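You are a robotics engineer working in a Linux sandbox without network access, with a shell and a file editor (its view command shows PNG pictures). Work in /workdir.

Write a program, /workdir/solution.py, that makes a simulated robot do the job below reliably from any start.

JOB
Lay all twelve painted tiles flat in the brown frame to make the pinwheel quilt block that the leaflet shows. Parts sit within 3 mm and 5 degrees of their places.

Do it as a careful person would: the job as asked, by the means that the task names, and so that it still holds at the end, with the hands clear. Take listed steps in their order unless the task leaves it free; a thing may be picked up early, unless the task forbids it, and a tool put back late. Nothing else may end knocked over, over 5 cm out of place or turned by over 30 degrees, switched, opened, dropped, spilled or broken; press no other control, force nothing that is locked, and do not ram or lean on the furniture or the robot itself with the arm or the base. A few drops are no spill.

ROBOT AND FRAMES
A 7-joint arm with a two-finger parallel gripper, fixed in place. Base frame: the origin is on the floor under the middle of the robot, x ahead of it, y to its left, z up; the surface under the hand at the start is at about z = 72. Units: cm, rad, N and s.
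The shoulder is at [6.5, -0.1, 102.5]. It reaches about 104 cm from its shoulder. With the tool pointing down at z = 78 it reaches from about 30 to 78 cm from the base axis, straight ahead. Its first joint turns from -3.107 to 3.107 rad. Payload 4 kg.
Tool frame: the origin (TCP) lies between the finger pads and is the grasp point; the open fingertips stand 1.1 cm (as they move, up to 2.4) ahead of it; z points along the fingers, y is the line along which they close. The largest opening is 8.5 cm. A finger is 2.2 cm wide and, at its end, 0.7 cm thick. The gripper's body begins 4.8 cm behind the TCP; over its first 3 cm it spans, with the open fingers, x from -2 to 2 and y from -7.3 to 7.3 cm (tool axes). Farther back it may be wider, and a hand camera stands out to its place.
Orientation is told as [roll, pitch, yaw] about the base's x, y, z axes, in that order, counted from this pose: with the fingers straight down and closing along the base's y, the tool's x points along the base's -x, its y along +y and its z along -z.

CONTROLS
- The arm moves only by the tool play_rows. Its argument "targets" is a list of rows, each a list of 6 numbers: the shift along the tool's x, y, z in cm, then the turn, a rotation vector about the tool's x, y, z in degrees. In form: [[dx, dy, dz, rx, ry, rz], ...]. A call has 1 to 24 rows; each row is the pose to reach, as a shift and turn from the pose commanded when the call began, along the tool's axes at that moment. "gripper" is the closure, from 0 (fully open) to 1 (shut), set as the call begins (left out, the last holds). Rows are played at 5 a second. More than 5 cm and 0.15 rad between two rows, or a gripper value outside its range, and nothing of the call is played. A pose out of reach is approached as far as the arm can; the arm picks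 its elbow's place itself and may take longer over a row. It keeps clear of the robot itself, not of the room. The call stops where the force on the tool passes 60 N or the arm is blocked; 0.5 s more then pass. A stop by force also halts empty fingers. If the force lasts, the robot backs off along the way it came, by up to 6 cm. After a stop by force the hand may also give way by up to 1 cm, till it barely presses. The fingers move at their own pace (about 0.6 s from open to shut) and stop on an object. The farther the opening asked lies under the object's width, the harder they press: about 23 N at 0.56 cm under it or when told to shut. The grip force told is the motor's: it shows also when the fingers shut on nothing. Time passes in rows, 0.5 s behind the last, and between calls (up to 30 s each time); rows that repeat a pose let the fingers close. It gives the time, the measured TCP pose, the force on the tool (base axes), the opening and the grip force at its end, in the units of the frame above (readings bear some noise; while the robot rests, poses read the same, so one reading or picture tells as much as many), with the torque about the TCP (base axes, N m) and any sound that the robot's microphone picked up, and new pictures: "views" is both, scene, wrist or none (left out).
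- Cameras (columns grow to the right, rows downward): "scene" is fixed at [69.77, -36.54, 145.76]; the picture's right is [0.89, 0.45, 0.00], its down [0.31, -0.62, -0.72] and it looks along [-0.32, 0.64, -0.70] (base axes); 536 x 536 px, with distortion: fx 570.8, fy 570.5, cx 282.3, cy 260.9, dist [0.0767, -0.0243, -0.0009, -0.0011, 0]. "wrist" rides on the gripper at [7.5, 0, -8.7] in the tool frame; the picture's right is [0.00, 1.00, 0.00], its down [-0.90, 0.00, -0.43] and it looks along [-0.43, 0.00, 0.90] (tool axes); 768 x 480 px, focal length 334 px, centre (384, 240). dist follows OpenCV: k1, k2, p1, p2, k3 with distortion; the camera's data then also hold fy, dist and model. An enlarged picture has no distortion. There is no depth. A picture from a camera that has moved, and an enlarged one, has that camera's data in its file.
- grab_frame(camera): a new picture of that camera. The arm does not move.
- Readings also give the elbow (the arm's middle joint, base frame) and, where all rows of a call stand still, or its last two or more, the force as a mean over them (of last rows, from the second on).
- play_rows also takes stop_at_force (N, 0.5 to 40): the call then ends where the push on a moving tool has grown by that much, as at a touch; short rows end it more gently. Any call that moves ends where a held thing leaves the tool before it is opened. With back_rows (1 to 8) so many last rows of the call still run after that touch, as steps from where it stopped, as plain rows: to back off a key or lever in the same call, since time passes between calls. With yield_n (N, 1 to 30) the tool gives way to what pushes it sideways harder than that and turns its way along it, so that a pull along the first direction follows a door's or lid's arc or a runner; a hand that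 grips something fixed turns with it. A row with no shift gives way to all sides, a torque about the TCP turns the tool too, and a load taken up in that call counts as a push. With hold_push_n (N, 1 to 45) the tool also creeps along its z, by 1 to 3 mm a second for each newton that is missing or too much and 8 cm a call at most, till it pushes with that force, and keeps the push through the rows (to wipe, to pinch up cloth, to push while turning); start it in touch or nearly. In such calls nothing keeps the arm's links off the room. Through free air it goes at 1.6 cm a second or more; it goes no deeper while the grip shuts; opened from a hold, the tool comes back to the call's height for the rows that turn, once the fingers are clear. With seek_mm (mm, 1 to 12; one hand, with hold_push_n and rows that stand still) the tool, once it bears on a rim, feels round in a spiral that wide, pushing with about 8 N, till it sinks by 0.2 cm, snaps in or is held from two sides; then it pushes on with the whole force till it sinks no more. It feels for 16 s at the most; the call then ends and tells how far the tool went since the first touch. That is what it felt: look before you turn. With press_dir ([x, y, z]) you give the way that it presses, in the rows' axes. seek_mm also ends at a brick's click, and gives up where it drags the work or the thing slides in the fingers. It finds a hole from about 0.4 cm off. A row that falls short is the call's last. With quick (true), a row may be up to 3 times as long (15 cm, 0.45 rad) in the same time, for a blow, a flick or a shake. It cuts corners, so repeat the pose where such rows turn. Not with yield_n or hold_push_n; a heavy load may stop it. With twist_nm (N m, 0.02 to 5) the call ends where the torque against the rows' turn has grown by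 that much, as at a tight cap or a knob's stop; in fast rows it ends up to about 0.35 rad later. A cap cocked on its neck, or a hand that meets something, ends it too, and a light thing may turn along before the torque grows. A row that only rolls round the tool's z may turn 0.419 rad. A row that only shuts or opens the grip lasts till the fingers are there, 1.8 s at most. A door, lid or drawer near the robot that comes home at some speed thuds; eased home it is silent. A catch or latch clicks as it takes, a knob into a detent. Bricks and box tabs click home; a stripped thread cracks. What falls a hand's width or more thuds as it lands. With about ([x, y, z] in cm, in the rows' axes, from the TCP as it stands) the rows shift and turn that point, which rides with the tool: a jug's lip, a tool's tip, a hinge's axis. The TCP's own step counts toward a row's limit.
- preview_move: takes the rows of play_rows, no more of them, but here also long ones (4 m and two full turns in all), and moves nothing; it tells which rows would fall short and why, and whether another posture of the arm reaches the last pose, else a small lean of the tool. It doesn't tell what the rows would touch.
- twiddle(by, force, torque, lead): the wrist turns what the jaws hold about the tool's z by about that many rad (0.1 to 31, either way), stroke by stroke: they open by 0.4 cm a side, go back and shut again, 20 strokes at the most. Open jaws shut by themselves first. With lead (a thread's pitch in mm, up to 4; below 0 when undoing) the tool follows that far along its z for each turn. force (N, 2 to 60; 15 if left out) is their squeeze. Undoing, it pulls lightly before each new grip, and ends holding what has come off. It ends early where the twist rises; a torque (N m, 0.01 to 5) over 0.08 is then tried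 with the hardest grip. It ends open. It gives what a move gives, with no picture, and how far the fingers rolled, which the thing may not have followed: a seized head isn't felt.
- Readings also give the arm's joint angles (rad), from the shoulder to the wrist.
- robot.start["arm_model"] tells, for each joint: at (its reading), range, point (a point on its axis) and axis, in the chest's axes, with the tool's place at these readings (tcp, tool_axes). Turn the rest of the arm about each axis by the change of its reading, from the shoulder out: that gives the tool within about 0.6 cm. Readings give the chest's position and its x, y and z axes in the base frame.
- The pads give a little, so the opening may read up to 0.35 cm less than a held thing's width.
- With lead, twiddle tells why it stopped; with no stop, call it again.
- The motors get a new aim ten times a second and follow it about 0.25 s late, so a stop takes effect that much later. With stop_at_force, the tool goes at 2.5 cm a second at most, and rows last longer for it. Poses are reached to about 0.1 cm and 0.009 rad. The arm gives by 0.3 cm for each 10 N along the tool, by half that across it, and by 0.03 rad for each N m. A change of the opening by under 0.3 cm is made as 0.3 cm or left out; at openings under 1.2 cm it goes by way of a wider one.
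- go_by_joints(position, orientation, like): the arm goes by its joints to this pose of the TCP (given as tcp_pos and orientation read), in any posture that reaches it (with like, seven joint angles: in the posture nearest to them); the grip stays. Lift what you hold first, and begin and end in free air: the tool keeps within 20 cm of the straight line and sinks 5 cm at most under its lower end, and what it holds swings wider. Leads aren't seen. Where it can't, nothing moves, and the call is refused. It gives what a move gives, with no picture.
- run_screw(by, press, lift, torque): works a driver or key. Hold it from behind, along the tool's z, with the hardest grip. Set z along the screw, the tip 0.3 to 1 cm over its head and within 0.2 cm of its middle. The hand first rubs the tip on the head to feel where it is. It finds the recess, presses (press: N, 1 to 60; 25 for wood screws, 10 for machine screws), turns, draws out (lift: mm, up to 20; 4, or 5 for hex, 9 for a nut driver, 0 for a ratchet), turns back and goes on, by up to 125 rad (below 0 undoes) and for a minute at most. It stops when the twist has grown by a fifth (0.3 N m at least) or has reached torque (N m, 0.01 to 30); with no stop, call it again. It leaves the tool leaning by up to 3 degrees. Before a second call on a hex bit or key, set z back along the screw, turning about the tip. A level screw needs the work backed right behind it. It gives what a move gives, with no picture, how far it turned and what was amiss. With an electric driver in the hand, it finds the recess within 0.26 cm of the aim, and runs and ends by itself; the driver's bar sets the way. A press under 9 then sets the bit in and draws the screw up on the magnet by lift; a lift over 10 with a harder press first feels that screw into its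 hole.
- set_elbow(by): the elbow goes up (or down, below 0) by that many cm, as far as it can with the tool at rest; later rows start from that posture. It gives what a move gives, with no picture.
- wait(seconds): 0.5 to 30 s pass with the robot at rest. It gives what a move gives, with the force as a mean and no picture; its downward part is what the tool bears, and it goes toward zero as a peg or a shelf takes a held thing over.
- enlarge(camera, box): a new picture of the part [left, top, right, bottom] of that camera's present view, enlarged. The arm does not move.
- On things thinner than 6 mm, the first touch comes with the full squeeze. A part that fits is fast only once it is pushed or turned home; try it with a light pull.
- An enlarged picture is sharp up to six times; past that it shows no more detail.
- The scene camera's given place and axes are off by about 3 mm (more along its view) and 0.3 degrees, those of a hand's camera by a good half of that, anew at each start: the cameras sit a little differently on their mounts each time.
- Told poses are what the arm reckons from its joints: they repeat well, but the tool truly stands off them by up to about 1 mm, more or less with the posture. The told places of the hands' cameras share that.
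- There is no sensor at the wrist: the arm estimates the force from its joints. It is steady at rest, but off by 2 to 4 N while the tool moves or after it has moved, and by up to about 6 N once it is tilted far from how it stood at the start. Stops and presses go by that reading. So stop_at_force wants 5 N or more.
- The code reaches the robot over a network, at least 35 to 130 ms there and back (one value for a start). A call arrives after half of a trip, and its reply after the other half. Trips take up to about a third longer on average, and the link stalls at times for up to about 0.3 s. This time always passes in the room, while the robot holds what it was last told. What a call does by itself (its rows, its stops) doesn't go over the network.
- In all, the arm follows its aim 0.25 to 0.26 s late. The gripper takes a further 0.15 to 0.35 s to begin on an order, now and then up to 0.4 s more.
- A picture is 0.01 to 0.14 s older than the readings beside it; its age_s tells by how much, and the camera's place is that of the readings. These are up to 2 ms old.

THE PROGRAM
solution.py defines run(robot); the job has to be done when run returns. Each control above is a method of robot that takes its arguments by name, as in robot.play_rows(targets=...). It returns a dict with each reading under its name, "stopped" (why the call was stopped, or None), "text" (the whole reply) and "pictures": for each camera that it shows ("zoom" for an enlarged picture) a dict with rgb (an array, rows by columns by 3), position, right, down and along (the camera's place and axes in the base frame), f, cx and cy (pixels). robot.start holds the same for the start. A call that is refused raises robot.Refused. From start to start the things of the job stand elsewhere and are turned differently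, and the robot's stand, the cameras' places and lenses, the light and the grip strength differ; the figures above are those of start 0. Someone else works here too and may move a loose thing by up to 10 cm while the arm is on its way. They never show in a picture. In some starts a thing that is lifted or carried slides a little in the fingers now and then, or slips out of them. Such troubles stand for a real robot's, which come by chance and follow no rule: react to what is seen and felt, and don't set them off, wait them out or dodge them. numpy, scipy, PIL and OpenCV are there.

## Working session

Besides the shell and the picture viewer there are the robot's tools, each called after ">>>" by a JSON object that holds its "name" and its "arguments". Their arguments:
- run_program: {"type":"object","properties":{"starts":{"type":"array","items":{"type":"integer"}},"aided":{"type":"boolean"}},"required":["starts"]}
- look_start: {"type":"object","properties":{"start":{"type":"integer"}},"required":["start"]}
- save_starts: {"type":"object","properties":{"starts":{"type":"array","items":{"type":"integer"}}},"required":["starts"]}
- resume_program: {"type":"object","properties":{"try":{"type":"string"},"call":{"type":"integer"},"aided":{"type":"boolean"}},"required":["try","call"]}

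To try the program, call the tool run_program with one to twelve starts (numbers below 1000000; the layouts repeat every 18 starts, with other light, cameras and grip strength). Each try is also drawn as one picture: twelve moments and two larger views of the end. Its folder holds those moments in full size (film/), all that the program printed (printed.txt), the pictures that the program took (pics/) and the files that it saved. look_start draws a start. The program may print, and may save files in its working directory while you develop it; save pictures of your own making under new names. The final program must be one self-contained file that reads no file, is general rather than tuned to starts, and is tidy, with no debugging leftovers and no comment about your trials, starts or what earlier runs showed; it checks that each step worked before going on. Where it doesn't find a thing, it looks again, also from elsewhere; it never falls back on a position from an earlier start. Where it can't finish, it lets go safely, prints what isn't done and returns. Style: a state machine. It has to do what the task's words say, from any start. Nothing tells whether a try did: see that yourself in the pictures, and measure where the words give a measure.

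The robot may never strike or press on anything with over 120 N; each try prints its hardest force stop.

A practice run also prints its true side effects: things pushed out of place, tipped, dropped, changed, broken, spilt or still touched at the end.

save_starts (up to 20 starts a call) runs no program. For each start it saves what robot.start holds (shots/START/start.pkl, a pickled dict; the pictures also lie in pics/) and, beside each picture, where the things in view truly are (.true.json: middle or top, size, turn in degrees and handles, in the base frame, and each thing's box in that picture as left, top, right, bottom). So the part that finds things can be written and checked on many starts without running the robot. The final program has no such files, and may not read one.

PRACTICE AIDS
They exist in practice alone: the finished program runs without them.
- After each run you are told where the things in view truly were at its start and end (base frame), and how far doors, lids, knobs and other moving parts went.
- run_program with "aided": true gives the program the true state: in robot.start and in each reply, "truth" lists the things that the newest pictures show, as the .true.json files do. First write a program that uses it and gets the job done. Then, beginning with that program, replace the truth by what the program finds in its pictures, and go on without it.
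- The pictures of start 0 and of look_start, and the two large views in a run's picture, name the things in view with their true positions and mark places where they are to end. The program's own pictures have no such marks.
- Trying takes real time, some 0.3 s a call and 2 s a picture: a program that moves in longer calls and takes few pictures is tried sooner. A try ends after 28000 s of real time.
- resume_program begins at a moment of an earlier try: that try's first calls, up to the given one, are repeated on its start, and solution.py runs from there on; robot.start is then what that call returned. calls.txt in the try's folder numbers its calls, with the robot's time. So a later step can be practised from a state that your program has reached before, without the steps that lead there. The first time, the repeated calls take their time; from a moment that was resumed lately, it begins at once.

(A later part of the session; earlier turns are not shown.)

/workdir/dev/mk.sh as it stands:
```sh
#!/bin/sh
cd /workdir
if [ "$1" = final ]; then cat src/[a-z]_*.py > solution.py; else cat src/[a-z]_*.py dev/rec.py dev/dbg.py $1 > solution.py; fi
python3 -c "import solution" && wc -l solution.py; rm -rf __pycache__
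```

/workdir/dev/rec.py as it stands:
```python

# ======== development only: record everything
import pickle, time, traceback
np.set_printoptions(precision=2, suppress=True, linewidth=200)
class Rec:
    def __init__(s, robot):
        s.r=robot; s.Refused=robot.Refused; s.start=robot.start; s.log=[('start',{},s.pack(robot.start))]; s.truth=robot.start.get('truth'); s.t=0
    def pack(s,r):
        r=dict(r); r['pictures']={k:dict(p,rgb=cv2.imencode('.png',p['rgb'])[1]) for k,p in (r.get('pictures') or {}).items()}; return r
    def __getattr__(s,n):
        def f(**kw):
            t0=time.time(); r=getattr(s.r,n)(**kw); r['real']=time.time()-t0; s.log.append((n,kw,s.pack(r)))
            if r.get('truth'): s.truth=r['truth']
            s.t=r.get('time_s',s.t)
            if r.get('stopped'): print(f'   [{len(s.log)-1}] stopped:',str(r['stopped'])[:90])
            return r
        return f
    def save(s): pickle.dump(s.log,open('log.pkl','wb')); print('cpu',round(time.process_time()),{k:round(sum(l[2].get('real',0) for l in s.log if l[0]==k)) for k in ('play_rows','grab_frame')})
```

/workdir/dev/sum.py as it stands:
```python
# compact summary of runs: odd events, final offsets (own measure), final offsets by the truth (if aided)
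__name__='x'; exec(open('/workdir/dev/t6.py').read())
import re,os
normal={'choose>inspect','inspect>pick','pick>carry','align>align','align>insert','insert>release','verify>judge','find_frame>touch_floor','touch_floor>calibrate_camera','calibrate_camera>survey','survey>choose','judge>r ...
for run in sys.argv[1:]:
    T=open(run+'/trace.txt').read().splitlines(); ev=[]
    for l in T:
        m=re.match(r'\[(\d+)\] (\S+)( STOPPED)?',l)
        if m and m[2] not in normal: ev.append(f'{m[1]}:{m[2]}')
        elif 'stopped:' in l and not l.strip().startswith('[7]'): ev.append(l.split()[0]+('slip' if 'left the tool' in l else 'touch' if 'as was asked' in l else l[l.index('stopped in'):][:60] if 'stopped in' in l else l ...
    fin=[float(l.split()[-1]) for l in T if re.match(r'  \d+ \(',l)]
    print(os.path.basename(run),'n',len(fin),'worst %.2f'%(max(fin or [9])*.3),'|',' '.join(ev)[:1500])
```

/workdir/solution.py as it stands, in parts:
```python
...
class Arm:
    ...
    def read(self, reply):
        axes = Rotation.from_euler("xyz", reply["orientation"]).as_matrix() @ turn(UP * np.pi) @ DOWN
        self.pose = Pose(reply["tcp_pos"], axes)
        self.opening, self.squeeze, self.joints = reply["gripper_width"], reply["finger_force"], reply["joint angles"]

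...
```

>>> {"name": "run_program", "arguments": {"starts": [1,2,4,9,10,11], "aided": true}}

```text
start 1: the program ran to its end; ended at 594 s after 415 calls; force stops 0; side effects: none; picture: runs/037_start1/film.png
truly, at the start (base frame, cm): border strip middle [46.0, 35.0, 73.3], turned 72.0 degrees; red triangle tile middle [44.6, 22.1, 73.3], turned 103.0 degrees; cream triangle tile middle [42.0, -12.1, 73.3], turned 52.0 degrees; border strip middle [42.0, -31.7, 73.3], turned -2.0 degrees; yellow triangle tile middle [50.4, -22.4, 73.3], turned 5.0 degrees; cream triangle tile middle [31.6, 31.5, 73.3], turned 32.0 degrees; border strip middle [34.8, -21.9, 73.3], turned 4.0 degrees; red triangle tile middle [52.7, -11.8, 73.3], turned 110.0 degrees; cream triangle tile middle [28.0, 17.1, 73.3], turned 116.0 degrees; border strip middle [38.0, 48.4, 73.1], turned -178.0 degrees; yellow triangle tile middle [53.5, 33.8, 73.3], turned 89.0 degrees; cream triangle tile middle [30.0, -32.7, 73.3], turned 94.0 degrees; block frame middle [44.5, 3.5, 73.3], turned -90.0 degrees; quilt project board middle [42.5, 3.5, 72.3], turned -90.0 degrees; quilt block leaflet middle [69.2, 6.8, 85.3], turned -91.0 degrees
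truly, at the end (base frame, cm): border strip middle [45.7, 10.7, 74.1], turned 0.0 degrees; red triangle tile middle [41.6, 6.6, 74.1], turned -180.0 degrees; cream triangle tile middle [47.5, 6.6, 74.1], turned -90.0 degrees; border strip middle [43.3, -3.8, 74.1], turned 0.0 degrees; yellow triangle tile middle [47.6, 6.4, 74.1], turned 90.0 degrees; cream triangle tile middle [47.6, 0.5, 74.1], turned -179.0 degrees; border strip middle [51.8, 2.2, 74.1], turned 90.0 degrees; red triangle tile middle [47.4, 0.3, 74.1], turned 0.0 degrees; cream triangle tile middle [41.4, 6.4, 74.1], turned 0.0 degrees; border strip middle [37.2, 4.7, 74.1], turned -90.0 degrees; yellow triangle tile middle [41.4, 0.5, 74.1], turned -90.0 degrees; cream triangle tile middle [41.5, 0.3, 74.1], turned 90.0 degrees; block frame middle [44.5, 3.5, 73.3], turned -90.0 degrees; quilt project board middle [42.5, 3.5, 72.3], turned -90.0 degrees; quilt block leaflet middle [69.2, 6.8, 85.3], turned -91.0 degrees
cpu 72 {'play_rows': 504, 'grab_frame': 96}
All twelve tiles lie in their places.

start 2: the program ran to its end; ended at 676 s after 470 calls; force stops 0; side effects: none; picture: runs/037_start2/film.png
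truly, at the start (base frame, cm): border strip middle [12.2, 59.9, 73.3], turned 46.0 degrees; red triangle tile middle [31.5, 53.1, 73.3], turned 91.0 degrees; cream triangle tile middle [48.8, 25.1, 73.3], turned 127.0 degrees; border strip middle [67.2, 13.9, 73.3], turned 56.0 degrees; yellow triangle tile middle [62.1, 23.3, 73.3], turned 50.0 degrees; cream triangle tile middle [8.9, 46.0, 73.6], turned 17.0 degrees; border strip middle [65.1, 0.1, 73.2], turned 72.0 degrees; red triangle tile middle [56.0, 30.4, 73.3], turned 150.0 degrees; cream triangle tile middle [29.7, 24.3, 73.4], turned -35.0 degrees; border strip middle [6.3, 67.9, 73.2], turned 137.0 degrees; yellow triangle tile middle [15.0, 53.2, 73.3], turned 130.0 degrees; cream triangle tile middle [44.8, 6.4, 73.0], turned 161.0 degrees; block frame middle [39.6, 37.5, 73.3], turned -45.0 degrees; quilt project board middle [38.2, 36.1, 72.3], turned -45.0 degrees
truly, at the end (base frame, cm): border strip middle [44.2, 31.7, 74.1], turned -134.0 degrees; red triangle tile middle [35.6, 37.6, 74.1], turned -134.0 degrees; cream triangle tile middle [39.7, 41.9, 74.1], turned -44.0 degrees; border strip middle [45.8, 41.9, 74.1], turned 136.0 degrees; yellow triangle tile middle [39.8, 33.4, 74.1], turned -43.0 degrees; cream triangle tile middle [35.6, 37.5, 74.1], turned 46.0 degrees; border strip middle [35.6, 43.5, 74.1], turned 46.0 degrees; red triangle tile middle [44.1, 37.5, 74.1], turned 47.0 degrees; cream triangle tile middle [40.0, 33.2, 74.1], turned 136.0 degrees; border strip middle [34.0, 33.2, 74.1], turned -44.0 degrees; yellow triangle tile middle [39.9, 41.9, 74.1], turned 136.0 degrees; cream triangle tile middle [44.1, 37.7, 74.1], turned -134.0 degrees; block frame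 middle [39.9, 37.6, 73.3], turned -44.0 degrees; quilt project board middle [38.2, 36.1, 72.3], turned -45.0 degrees; quilt block leaflet middle [56.5, 55.5, 85.3], turned -47.0 degrees
cpu 83 {'play_rows': 568, 'grab_frame': 114}
All twelve tiles lie in their places.

start 4: the program ran to its end; ended at 672 s after 469 calls; force stops 0; side effects: none; picture: runs/037_start4/film.png
truly, at the start (base frame, cm): border strip middle [15.8, 56.4, 73.3], turned 46.0 degrees; red triangle tile middle [30.4, 49.1, 73.3], turned 81.0 degrees; cream triangle tile middle [39.3, 14.3, 73.3], turned 91.0 degrees; border strip middle [66.3, 7.3, 73.3], turned 43.0 degrees; yellow triangle tile middle [65.3, 16.0, 73.3], turned -50.0 degrees; cream triangle tile middle [19.0, 46.4, 73.3], turned -125.0 degrees; border strip middle [71.1, 3.9, 73.3], turned 46.0 degrees; red triangle tile middle [74.8, 23.1, 72.9], turned 12.0 degrees; cream triangle tile middle [27.8, 21.8, 72.7], turned -177.0 degrees; border strip middle [14.3, 68.6, 73.2], turned 84.0 degrees; yellow triangle tile middle [30.0, 63.3, 73.3], turned -125.0 degrees; cream triangle tile middle [48.2, 8.2, 73.3], turned -88.0 degrees; quilt project board middle [41.7, 32.5, 72.3], turned -45.0 degrees; block frame middle [43.1, 33.9, 73.3], turned -45.0 degrees
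truly, at the end (base frame, cm): border strip middle [47.3, 28.1, 74.1], turned 44.0 degrees; red triangle tile middle [38.9, 34.2, 74.1], turned -136.0 degrees; cream triangle tile middle [43.1, 29.9, 74.1], turned 135.0 degrees; border strip middle [49.3, 38.3, 74.1], turned -46.0 degrees; yellow triangle tile middle [43.3, 38.4, 74.1], turned 134.0 degrees; cream triangle tile middle [43.1, 38.5, 74.1], turned -46.0 degrees; border strip middle [39.0, 40.2, 74.1], turned 44.0 degrees; red triangle tile middle [47.4, 34.0, 74.1], turned 44.0 degrees; cream triangle tile middle [38.9, 34.2, 74.1], turned 45.0 degrees; border strip middle [37.1, 30.0, 74.1], turned -46.0 degrees; yellow triangle tile middle [43.0, 29.9, 74.1], turned -46.0 degrees; cream triangle tile middle [47.5, 34.2, 74.1], turned -136.0 degrees; block frame middle [43.2, 34.2, 73.3], turned -46.0 degrees; quilt project board middle [41.7, 32.5, 72.3], turned -45.0 degrees; quilt block leaflet middle [59.4, 56.2, 85.3], turned -47.0 degrees
cpu 93 {'play_rows': 538, 'grab_frame': 116}
All twelve tiles lie in their places.

start 9: the program ran to its end; ended at 758 s after 534 calls; force stops 0; side effects: none; picture: runs/037_start9/film.png
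truly, at the start (base frame, cm): border strip middle [17.2, 60.1, 73.3], turned -139.0 degrees; red triangle tile middle [42.7, 56.0, 73.3], turned 175.0 degrees; cream triangle tile middle [41.4, 18.1, 73.2], turned -90.0 degrees; border strip middle [69.8, 10.8, 73.3], turned 43.0 degrees; yellow triangle tile middle [69.7, 21.5, 73.3], turned 4.0 degrees; cream triangle tile middle [13.6, 44.4, 73.0], turned -149.0 degrees; border strip middle [75.7, 2.5, 73.2], turned 9.0 degrees; red triangle tile middle [64.4, 31.9, 73.3], turned 89.0 degrees; cream triangle tile middle [23.3, 39.4, 73.3], turned -142.0 degrees; border strip middle [20.4, 73.1, 73.3], turned -38.0 degrees; yellow triangle tile middle [27.1, 58.5, 73.3], turned 105.0 degrees; cream triangle tile middle [61.1, 11.9, 73.3], turned -105.0 degrees; block frame middle [46.7, 37.5, 73.3], turned -45.0 degrees; quilt project board middle [45.2, 36.1, 72.3], turned -45.0 degrees
truly, at the end (base frame, cm): border strip middle [52.4, 41.1, 74.1], turned 132.0 degrees; red triangle tile middle [42.0, 37.4, 74.1], turned -137.0 degrees; cream triangle tile middle [41.9, 37.3, 74.1], turned 42.0 degrees; border strip middle [42.2, 43.3, 74.1], turned 42.0 degrees; yellow triangle tile middle [46.5, 41.4, 74.1], turned 133.0 degrees; cream triangle tile middle [46.0, 32.9, 74.1], turned 132.0 degrees; border strip middle [40.0, 33.2, 74.1], turned -48.0 degrees; red triangle tile middle [50.4, 37.0, 74.1], turned 43.0 degrees; cream triangle tile middle [50.5, 37.1, 74.1], turned -137.0 degrees; border strip middle [50.2, 31.1, 74.1], turned 43.0 degrees; yellow triangle tile middle [45.9, 32.9, 74.1], turned -47.0 degrees; cream triangle tile middle [46.4, 41.4, 74.1], turned -48.0 degrees; block frame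 middle [46.2, 37.2, 73.3], turned -48.0 degrees; quilt project board middle [45.2, 36.1, 72.3], turned -45.0 degrees; quilt block leaflet middle [72.4, 50.6, 85.3], turned -42.0 degrees
cpu 94 {'play_rows': 634, 'grab_frame': 132}
All twelve tiles lie in their places.

start 10: the program ran to its end; ended at 871 s after 592 calls; force stops 0; side effects: none; picture: runs/037_start10/film.png
truly, at the start (base frame, cm): border strip middle [12.2, 67.0, 73.3], turned 46.0 degrees; red triangle tile middle [30.1, 66.1, 73.3], turned 131.0 degrees; cream triangle tile middle [33.7, 25.1, 73.1], turned -139.0 degrees; border strip middle [62.7, 17.9, 73.3], turned 43.0 degrees; yellow triangle tile middle [62.1, 30.4, 73.3], turned 50.0 degrees; cream triangle tile middle [15.4, 57.0, 73.3], turned -125.0 degrees; border strip middle [68.1, 9.6, 73.2], turned 74.0 degrees; red triangle tile middle [56.3, 36.8, 73.3], turned -15.0 degrees; cream triangle tile middle [22.0, 40.4, 73.3], turned -121.0 degrees; border strip middle [6.6, 69.9, 73.3], turned 58.0 degrees; yellow triangle tile middle [24.9, 74.7, 73.3], turned 157.0 degrees; cream triangle tile middle [52.3, 20.1, 73.3], turned -32.0 degrees; quilt project board middle [38.2, 43.1, 72.3], turned -45.0 degrees; block frame middle [39.6, 44.6, 73.3], turned -45.0 degrees
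truly, at the end (base frame, cm): border strip middle [45.7, 48.8, 74.1], turned 135.0 degrees; red triangle tile middle [44.0, 44.3, 74.1], turned 44.0 degrees; cream triangle tile middle [39.7, 48.8, 74.1], turned -46.0 degrees; border strip middle [35.5, 50.6, 74.1], turned 45.0 degrees; yellow triangle tile middle [39.5, 40.3, 74.1], turned -46.0 degrees; cream triangle tile middle [39.7, 40.2, 74.1], turned 135.0 degrees; border strip middle [33.7, 40.3, 74.1], turned 134.0 degrees; red triangle tile middle [35.5, 44.7, 74.1], turned -136.0 degrees; cream triangle tile middle [44.0, 44.5, 74.1], turned -135.0 degrees; border strip middle [44.0, 38.6, 74.1], turned 45.0 degrees; yellow triangle tile middle [39.8, 48.8, 74.1], turned 135.0 degrees; cream triangle tile middle [35.4, 44.5, 74.1], turned 44.0 degrees; block frame middle [39.7, 44.5, 73.3], turned -45.0 degrees; quilt project board middle [38.2, 43.1, 72.3], turned -45.0 degrees; quilt block leaflet middle [55.4, 67.4, 85.3], turned -44.0 degrees
cpu 111 {'play_rows': 735, 'grab_frame': 144}
All twelve tiles lie in their places.

start 11: the program ran to its end; ended at 758 s after 506 calls; force stops 0; side effects: none; picture: runs/037_start11/film.png
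truly, at the start (base frame, cm): border strip middle [46.0, 33.7, 73.3], turned 1.0 degrees; red triangle tile middle [56.1, 14.7, 73.3], turned -80.0 degrees; cream triangle tile middle [46.6, -17.6, 73.3], turned 160.0 degrees; border strip middle [47.0, -36.7, 73.3], turned -2.0 degrees; yellow triangle tile middle [53.6, -29.9, 73.3], turned -61.0 degrees; cream triangle tile middle [58.1, 40.7, 73.3], turned -85.0 degrees; border strip middle [40.6, -43.1, 73.3], turned -166.0 degrees; red triangle tile middle [57.9, -42.9, 73.3], turned 92.0 degrees; cream triangle tile middle [33.2, 10.4, 73.4], turned -16.0 degrees; border strip middle [40.7, 39.4, 73.3], turned -4.0 degrees; yellow triangle tile middle [37.6, 24.1, 73.3], turned 174.0 degrees; cream triangle tile middle [32.5, -31.5, 73.3], turned -156.0 degrees; quilt project board middle [47.5, -1.5, 72.3], turned -90.0 degrees; block frame middle [49.5, -1.5, 73.3], turned -90.0 degrees
truly, at the end (base frame, cm): border strip middle [56.7, -2.7, 74.1], turned -91.0 degrees; red triangle tile middle [52.5, -4.3, 74.1], turned -1.0 degrees; cream triangle tile middle [52.6, -4.3, 74.1], turned 179.0 degrees; border strip middle [48.2, -8.3, 74.1], turned -1.0 degrees; yellow triangle tile middle [52.7, 1.6, 74.1], turned 89.0 degrees; cream triangle tile middle [52.7, 1.7, 74.1], turned -91.0 degrees; border strip middle [51.2, 5.8, 74.1], turned -1.0 degrees; red triangle tile middle [46.9, 1.8, 74.1], turned 179.0 degrees; cream triangle tile middle [46.6, -4.1, 74.1], turned 89.0 degrees; border strip middle [42.7, 0.3, 74.1], turned -92.0 degrees; yellow triangle tile middle [46.7, -4.1, 74.1], turned -91.0 degrees; cream triangle tile middle [46.8, 1.8, 74.1], turned -1.0 degrees; block frame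 middle [49.7, -1.2, 73.3], turned -92.0 degrees; quilt project board middle [47.5, -1.5, 72.3], turned -90.0 degrees; quilt block leaflet middle [77.1, 4.3, 85.3], turned -92.0 degrees
cpu 90 {'play_rows': 633, 'grab_frame': 124}
All twelve tiles lie in their places.
```

```bash
cd /workdir && python3 dev/sum.py runs/037_* | cut -c1-260 | head -60; ls runs/029_start39; ls dev
```

```text
037_start1 n 12 worst 0.12 | 0:DROP1 63:recover>verify 71:choose>topple 71:topple>verify [117]slip 117:carry 118:recover>verify 126:judge>nudge 126:nudge>verify 137:choose>topple [142]touch 137:topple>verify [276]slip 277:recover>verify 293:carry>set_aside 293
037_start10 n 12 worst 0.15 | 0:DROP0 40:recover>verify 0:DROP1 84:recover>verify 0:DROP2 130:recover>verify 170:align>set_aside [175]touch 171:set_aside>verify 0:DROP3 193:recover>verify 224:judge>nudge 224:nudge>verify 235:judge>press 235:press>verify 0:DROP
037_start11 n 12 worst 0.20 | [83]slip 83:carry 84:recover>choose 0:DROP4 145:recover>verify 176:inspect>shove 180:shove>verify 0:DROP6 227:recover>verify [243]slip 243:carry 244:recover>verify 252:judge>nudge 252:nudge>verify 263:judge>nudge 263:nudge>verify 
037_start2 n 12 worst 0.12 | 0:DROP2 86:recover>verify 0:DROP6 197:recover>verify 228:inspect>shove 232:shove>verify 245:inspect>shove 249:shove>verify 0:DROP7 274:recover>verify 0:DROP9 339:recover>verify 355:carry>set_aside 355:set_aside>verify 0:DROP11 423:
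037_start4 n 12 worst 0.10 | 29:inspect>choose [49]slip 50:recover>verify 183:carry>set_aside 183:set_aside>verify [228]slip 226:align>set_aside 229:set_aside>recover 229:recover>verify 237:judge>nudge 237:nudge>verify 0:DROP10 328:recover>verify 344:carry>set
037_start9 n 12 worst 0.10 | 0:DROP4 143:recover>verify [180]slip 178:pick>choose 183:inspect>shove 187:shove>verify 200:inspect>shove 204:shove>verify 0:DROP5 228:recover>verify 0:DROP6 270:recover>verify 0:DROP10 381:recover>verify 412:inspect>choose 419:ins
calls.txt
film
film.png
pics
printed.txt
solution.py
_resume.py
aided.py
base.py
bench.py
bview.py
cal15.pkl
calls.py
col.py
dbg.py
e1.py
final_v6.py
fpics.py
kin.py
lib.py
m1.py
mk.sh
mksnap.py
mont.py
p1.py
p10.py
p11.py
p12.py
p13.py
p14.py
p15.py
p16.py
p2.py
p3.py
p4.py
p5.py
p6.py
p7.py
p8.py
p9.py
pics.py
rec.py
replay.py
resume.py
show.py
snap.py
st.py
sub.py
sum.py
t1.py
t10.py
t11.py
t12.py
t2.py
t20.py
t21.py
t22.py
t23.py
t24.py
t25.py
t26.py
t27.py
t28.py
t29.py
t3.py
t30.py
t31.py
t32.py
t33.py
t34.py
t4.py
t5.py
t6.py
t7.py
t8.py
t9.py
v.png
x1.py
x_chaos.py
x_drag.py
x_go.py
x_ring.py
x_stop.py
x_top.py
```

```bash
cd /workdir && dev/mk.sh final && sed -n 372,452p solution.py && python3 - <<'E'
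import ast,re,collections
src=open('solution.py').read(); t=ast.parse(src)
words=collections.Counter(re.findall(r'[A-Za-z_]\w*',src))
defs=set()
for n in ast.walk(t):
    if isinstance(n,(ast.FunctionDef,ast.ClassDef)): defs.add(n.name)
    if isinstance(n,ast.Name) and isinstance(n.ctx,ast.Store): defs.add(n.id)
    if isinstance(n,ast.Attribute) and isinstance(n.ctx,ast.Store): defs.add(n.attr)
    if isinstance(n,ast.alias): defs.add(n.asname or n.name)
    if isinstance(n,ast.arg): defs.add(n.arg)
print('once:',[d for d in defs if words[d]<2])
for f in ast.walk(t):
    if isinstance(f,ast.FunctionDef):
        st={n.id for n in ast.walk(f) if isinstance(n,ast.Name) and isinstance(n.ctx,ast.Store)}|{a.arg for a in f.args.args}
        ld={n.id for n in ast.walk(f) if isinstance(n,ast.Name) and isinstance(n.ctx,ast.Load)}
        u=st-ld-{'_','self'}
        if u: print(f.name,u)
E
grep -n "print(\|open(\|truth\|TODO\|debug" solution.py; python3 -m pyflakes solution.py 2>&1 | head
```

```text
1713 solution.py
        self.grey = grey
        self.clear = np.zeros(rgb.shape[:2], np.float32)
        self.clear[2:-2, 2:-2] = 1

    def project(self, points):
        local = self.camera.inverse()(points)
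        return self.centre + self.f * local[..., :2] / np.maximum(local[..., 2:], 0.5)

    def blank_hand(self, tool, opening):
        for block in hand_blocks(opening):
            hull = cv2.convexHull(np.round(self.project(tool(block))).astype(np.int32))
            cv2.fillConvexPoly(self.clear, hull, 0)

    def shade_of(self, light):
        return np.log(np.maximum(light, 1e-4)) / GAMMA - self.grey

    def shades(self, uv):
        """Log colours relative to the grey at these pixels, and whether the pixels are in plain sight."""
        return self.shade_of(sample(self.light, uv)), sample(self.clear, uv) > 0.99

    def paint(self, colour, points):
        """The colour's share at each of the points, and which of them are in plain sight."""
        shades, seen = self.shades(self.project(points))
        return colour_share(colour, shades) * seen, seen

    def learn_grey(self, points):
        """Take the board's grey from these points, most of which lie on it."""
        shades, seen = self.shades(self.project(points))
        red, blue = shades[:, 0] - shades[:, 1], shades[:, 2] - shades[:, 1]
        greyish = seen & (np.abs(red) < 0.16) & (np.abs(blue) < 0.16) & (np.abs(shades[:, 1]) < 0.7)
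        greyish &= red - blue < 0.17
        if greyish.sum() >= 40:
            self.grey = self.grey + np.median(shades[greyish], axis=0)


class Plan:
    """A view redrawn as seen from straight above, over a level rectangle around a pose."""

    def __init__(self, view, pose, half_length, half_width, cell):
        xs, ys = np.arange(-half_length, half_length, cell), np.arange(-half_width, half_width, cell)
        self.pose, self.cell = pose, cell
        self.points = pose(np.stack([*np.meshgrid(xs, ys), np.zeros((len(ys), len(xs)))], -1))
        self.shades, self.seen = view.shades(view.project(self.points))

    def share(self, colour):
        return (colour_share(colour, self.shades) * self.seen).astype(np.float32)

    def stencil(self, points, radius):
        """The convex hull of points, given as offsets in base axes, drawn around a kernel's middle."""
        kernel = np.zeros((2 * radius + 1,) * 2, np.uint8)
        cells = (np.asarray(points) @ self.pose.R)[:, :2] / self.cell + radius
        cv2.fillConvexPoly(kernel, cv2.convexHull(np.round(cells * 16).astype(np.int32)), 1, shift=4)
        return kernel.astype(np.float32)


def mean_under(kernel, share, seen, least_seen):
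    """The mean share under a kernel at every place; it fades where too little is in sight."""
    total = cv2.filter2D(share, -1, kernel, borderType=cv2.BORDER_CONSTANT)
    area = cv2.filter2D(seen, -1, kernel, borderType=cv2.BORDER_CONSTANT)
    return total / np.maximum(area, least_seen * kernel.sum())


def spot_frame(view, rim_z):
    """The best match for a brown square with no grey inside and grey around: (score, pose)."""
    plan = Plan(view, Pose((30, 0, rim_z)), 62, 90, 0.4)
    seen = plan.seen.astype(np.float32)
    brown, grey = plan.share("brown"), plan.share("grey")
    filling = np.max([plan.share(colour) for colour in ("wood", *OUTLINES)], axis=0)
    best = (0.0, None)
    for yaw in np.radians(np.arange(0, 90, 3)):
        hole, rim, gap, surround = [
            plan.stencil(spun(yaw)(np.c_[rectangle(side, side), np.zeros(4)]), 46)
            for side in (FRAME_INNER - 0.3, FRAME_OUTER - 0.4, FRAME_OUTER + 1, FRAME_OUTER + 5)]
        score = (mean_under(rim - hole, brown, seen, 0.8) * mean_under(hole, filling, seen, 0.8)
                 * np.minimum(mean_under(surround - gap, grey, seen, 0.7), 0.7) / 0.7)
        at = np.unravel_index(score.argmax(), score.shape)
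        if score[at] > best[0]:
            best = (float(score[at]), Pose.level(plan.points[at], yaw))
    return best


once: ['__matmul__', '__call__']
138:    def footprint(self):
894:        return [tile for tile in self.loose if gap_between(tile.footprint(), self.frame.footprint()) < -0.3]
1300:        room = np.min([gap_between(outline, thing.footprint())
1581:            shape = Tile(tile.colour, spot).footprint()
1582:            if all(gap_between(shape, other.footprint()) > 0.4 for other in table.loose):
1709:        print("Not done: " + ", ".join(undone) if undone else "All twelve tiles lie in their places.")
python3.13: No module named pyflakes
```

```bash
cd /workdir && cp solution.py dev/final_v8.py && md5sum solution.py
```

```text
7d33091b1b8309a5082071a7ef95cd51  solution.py
```

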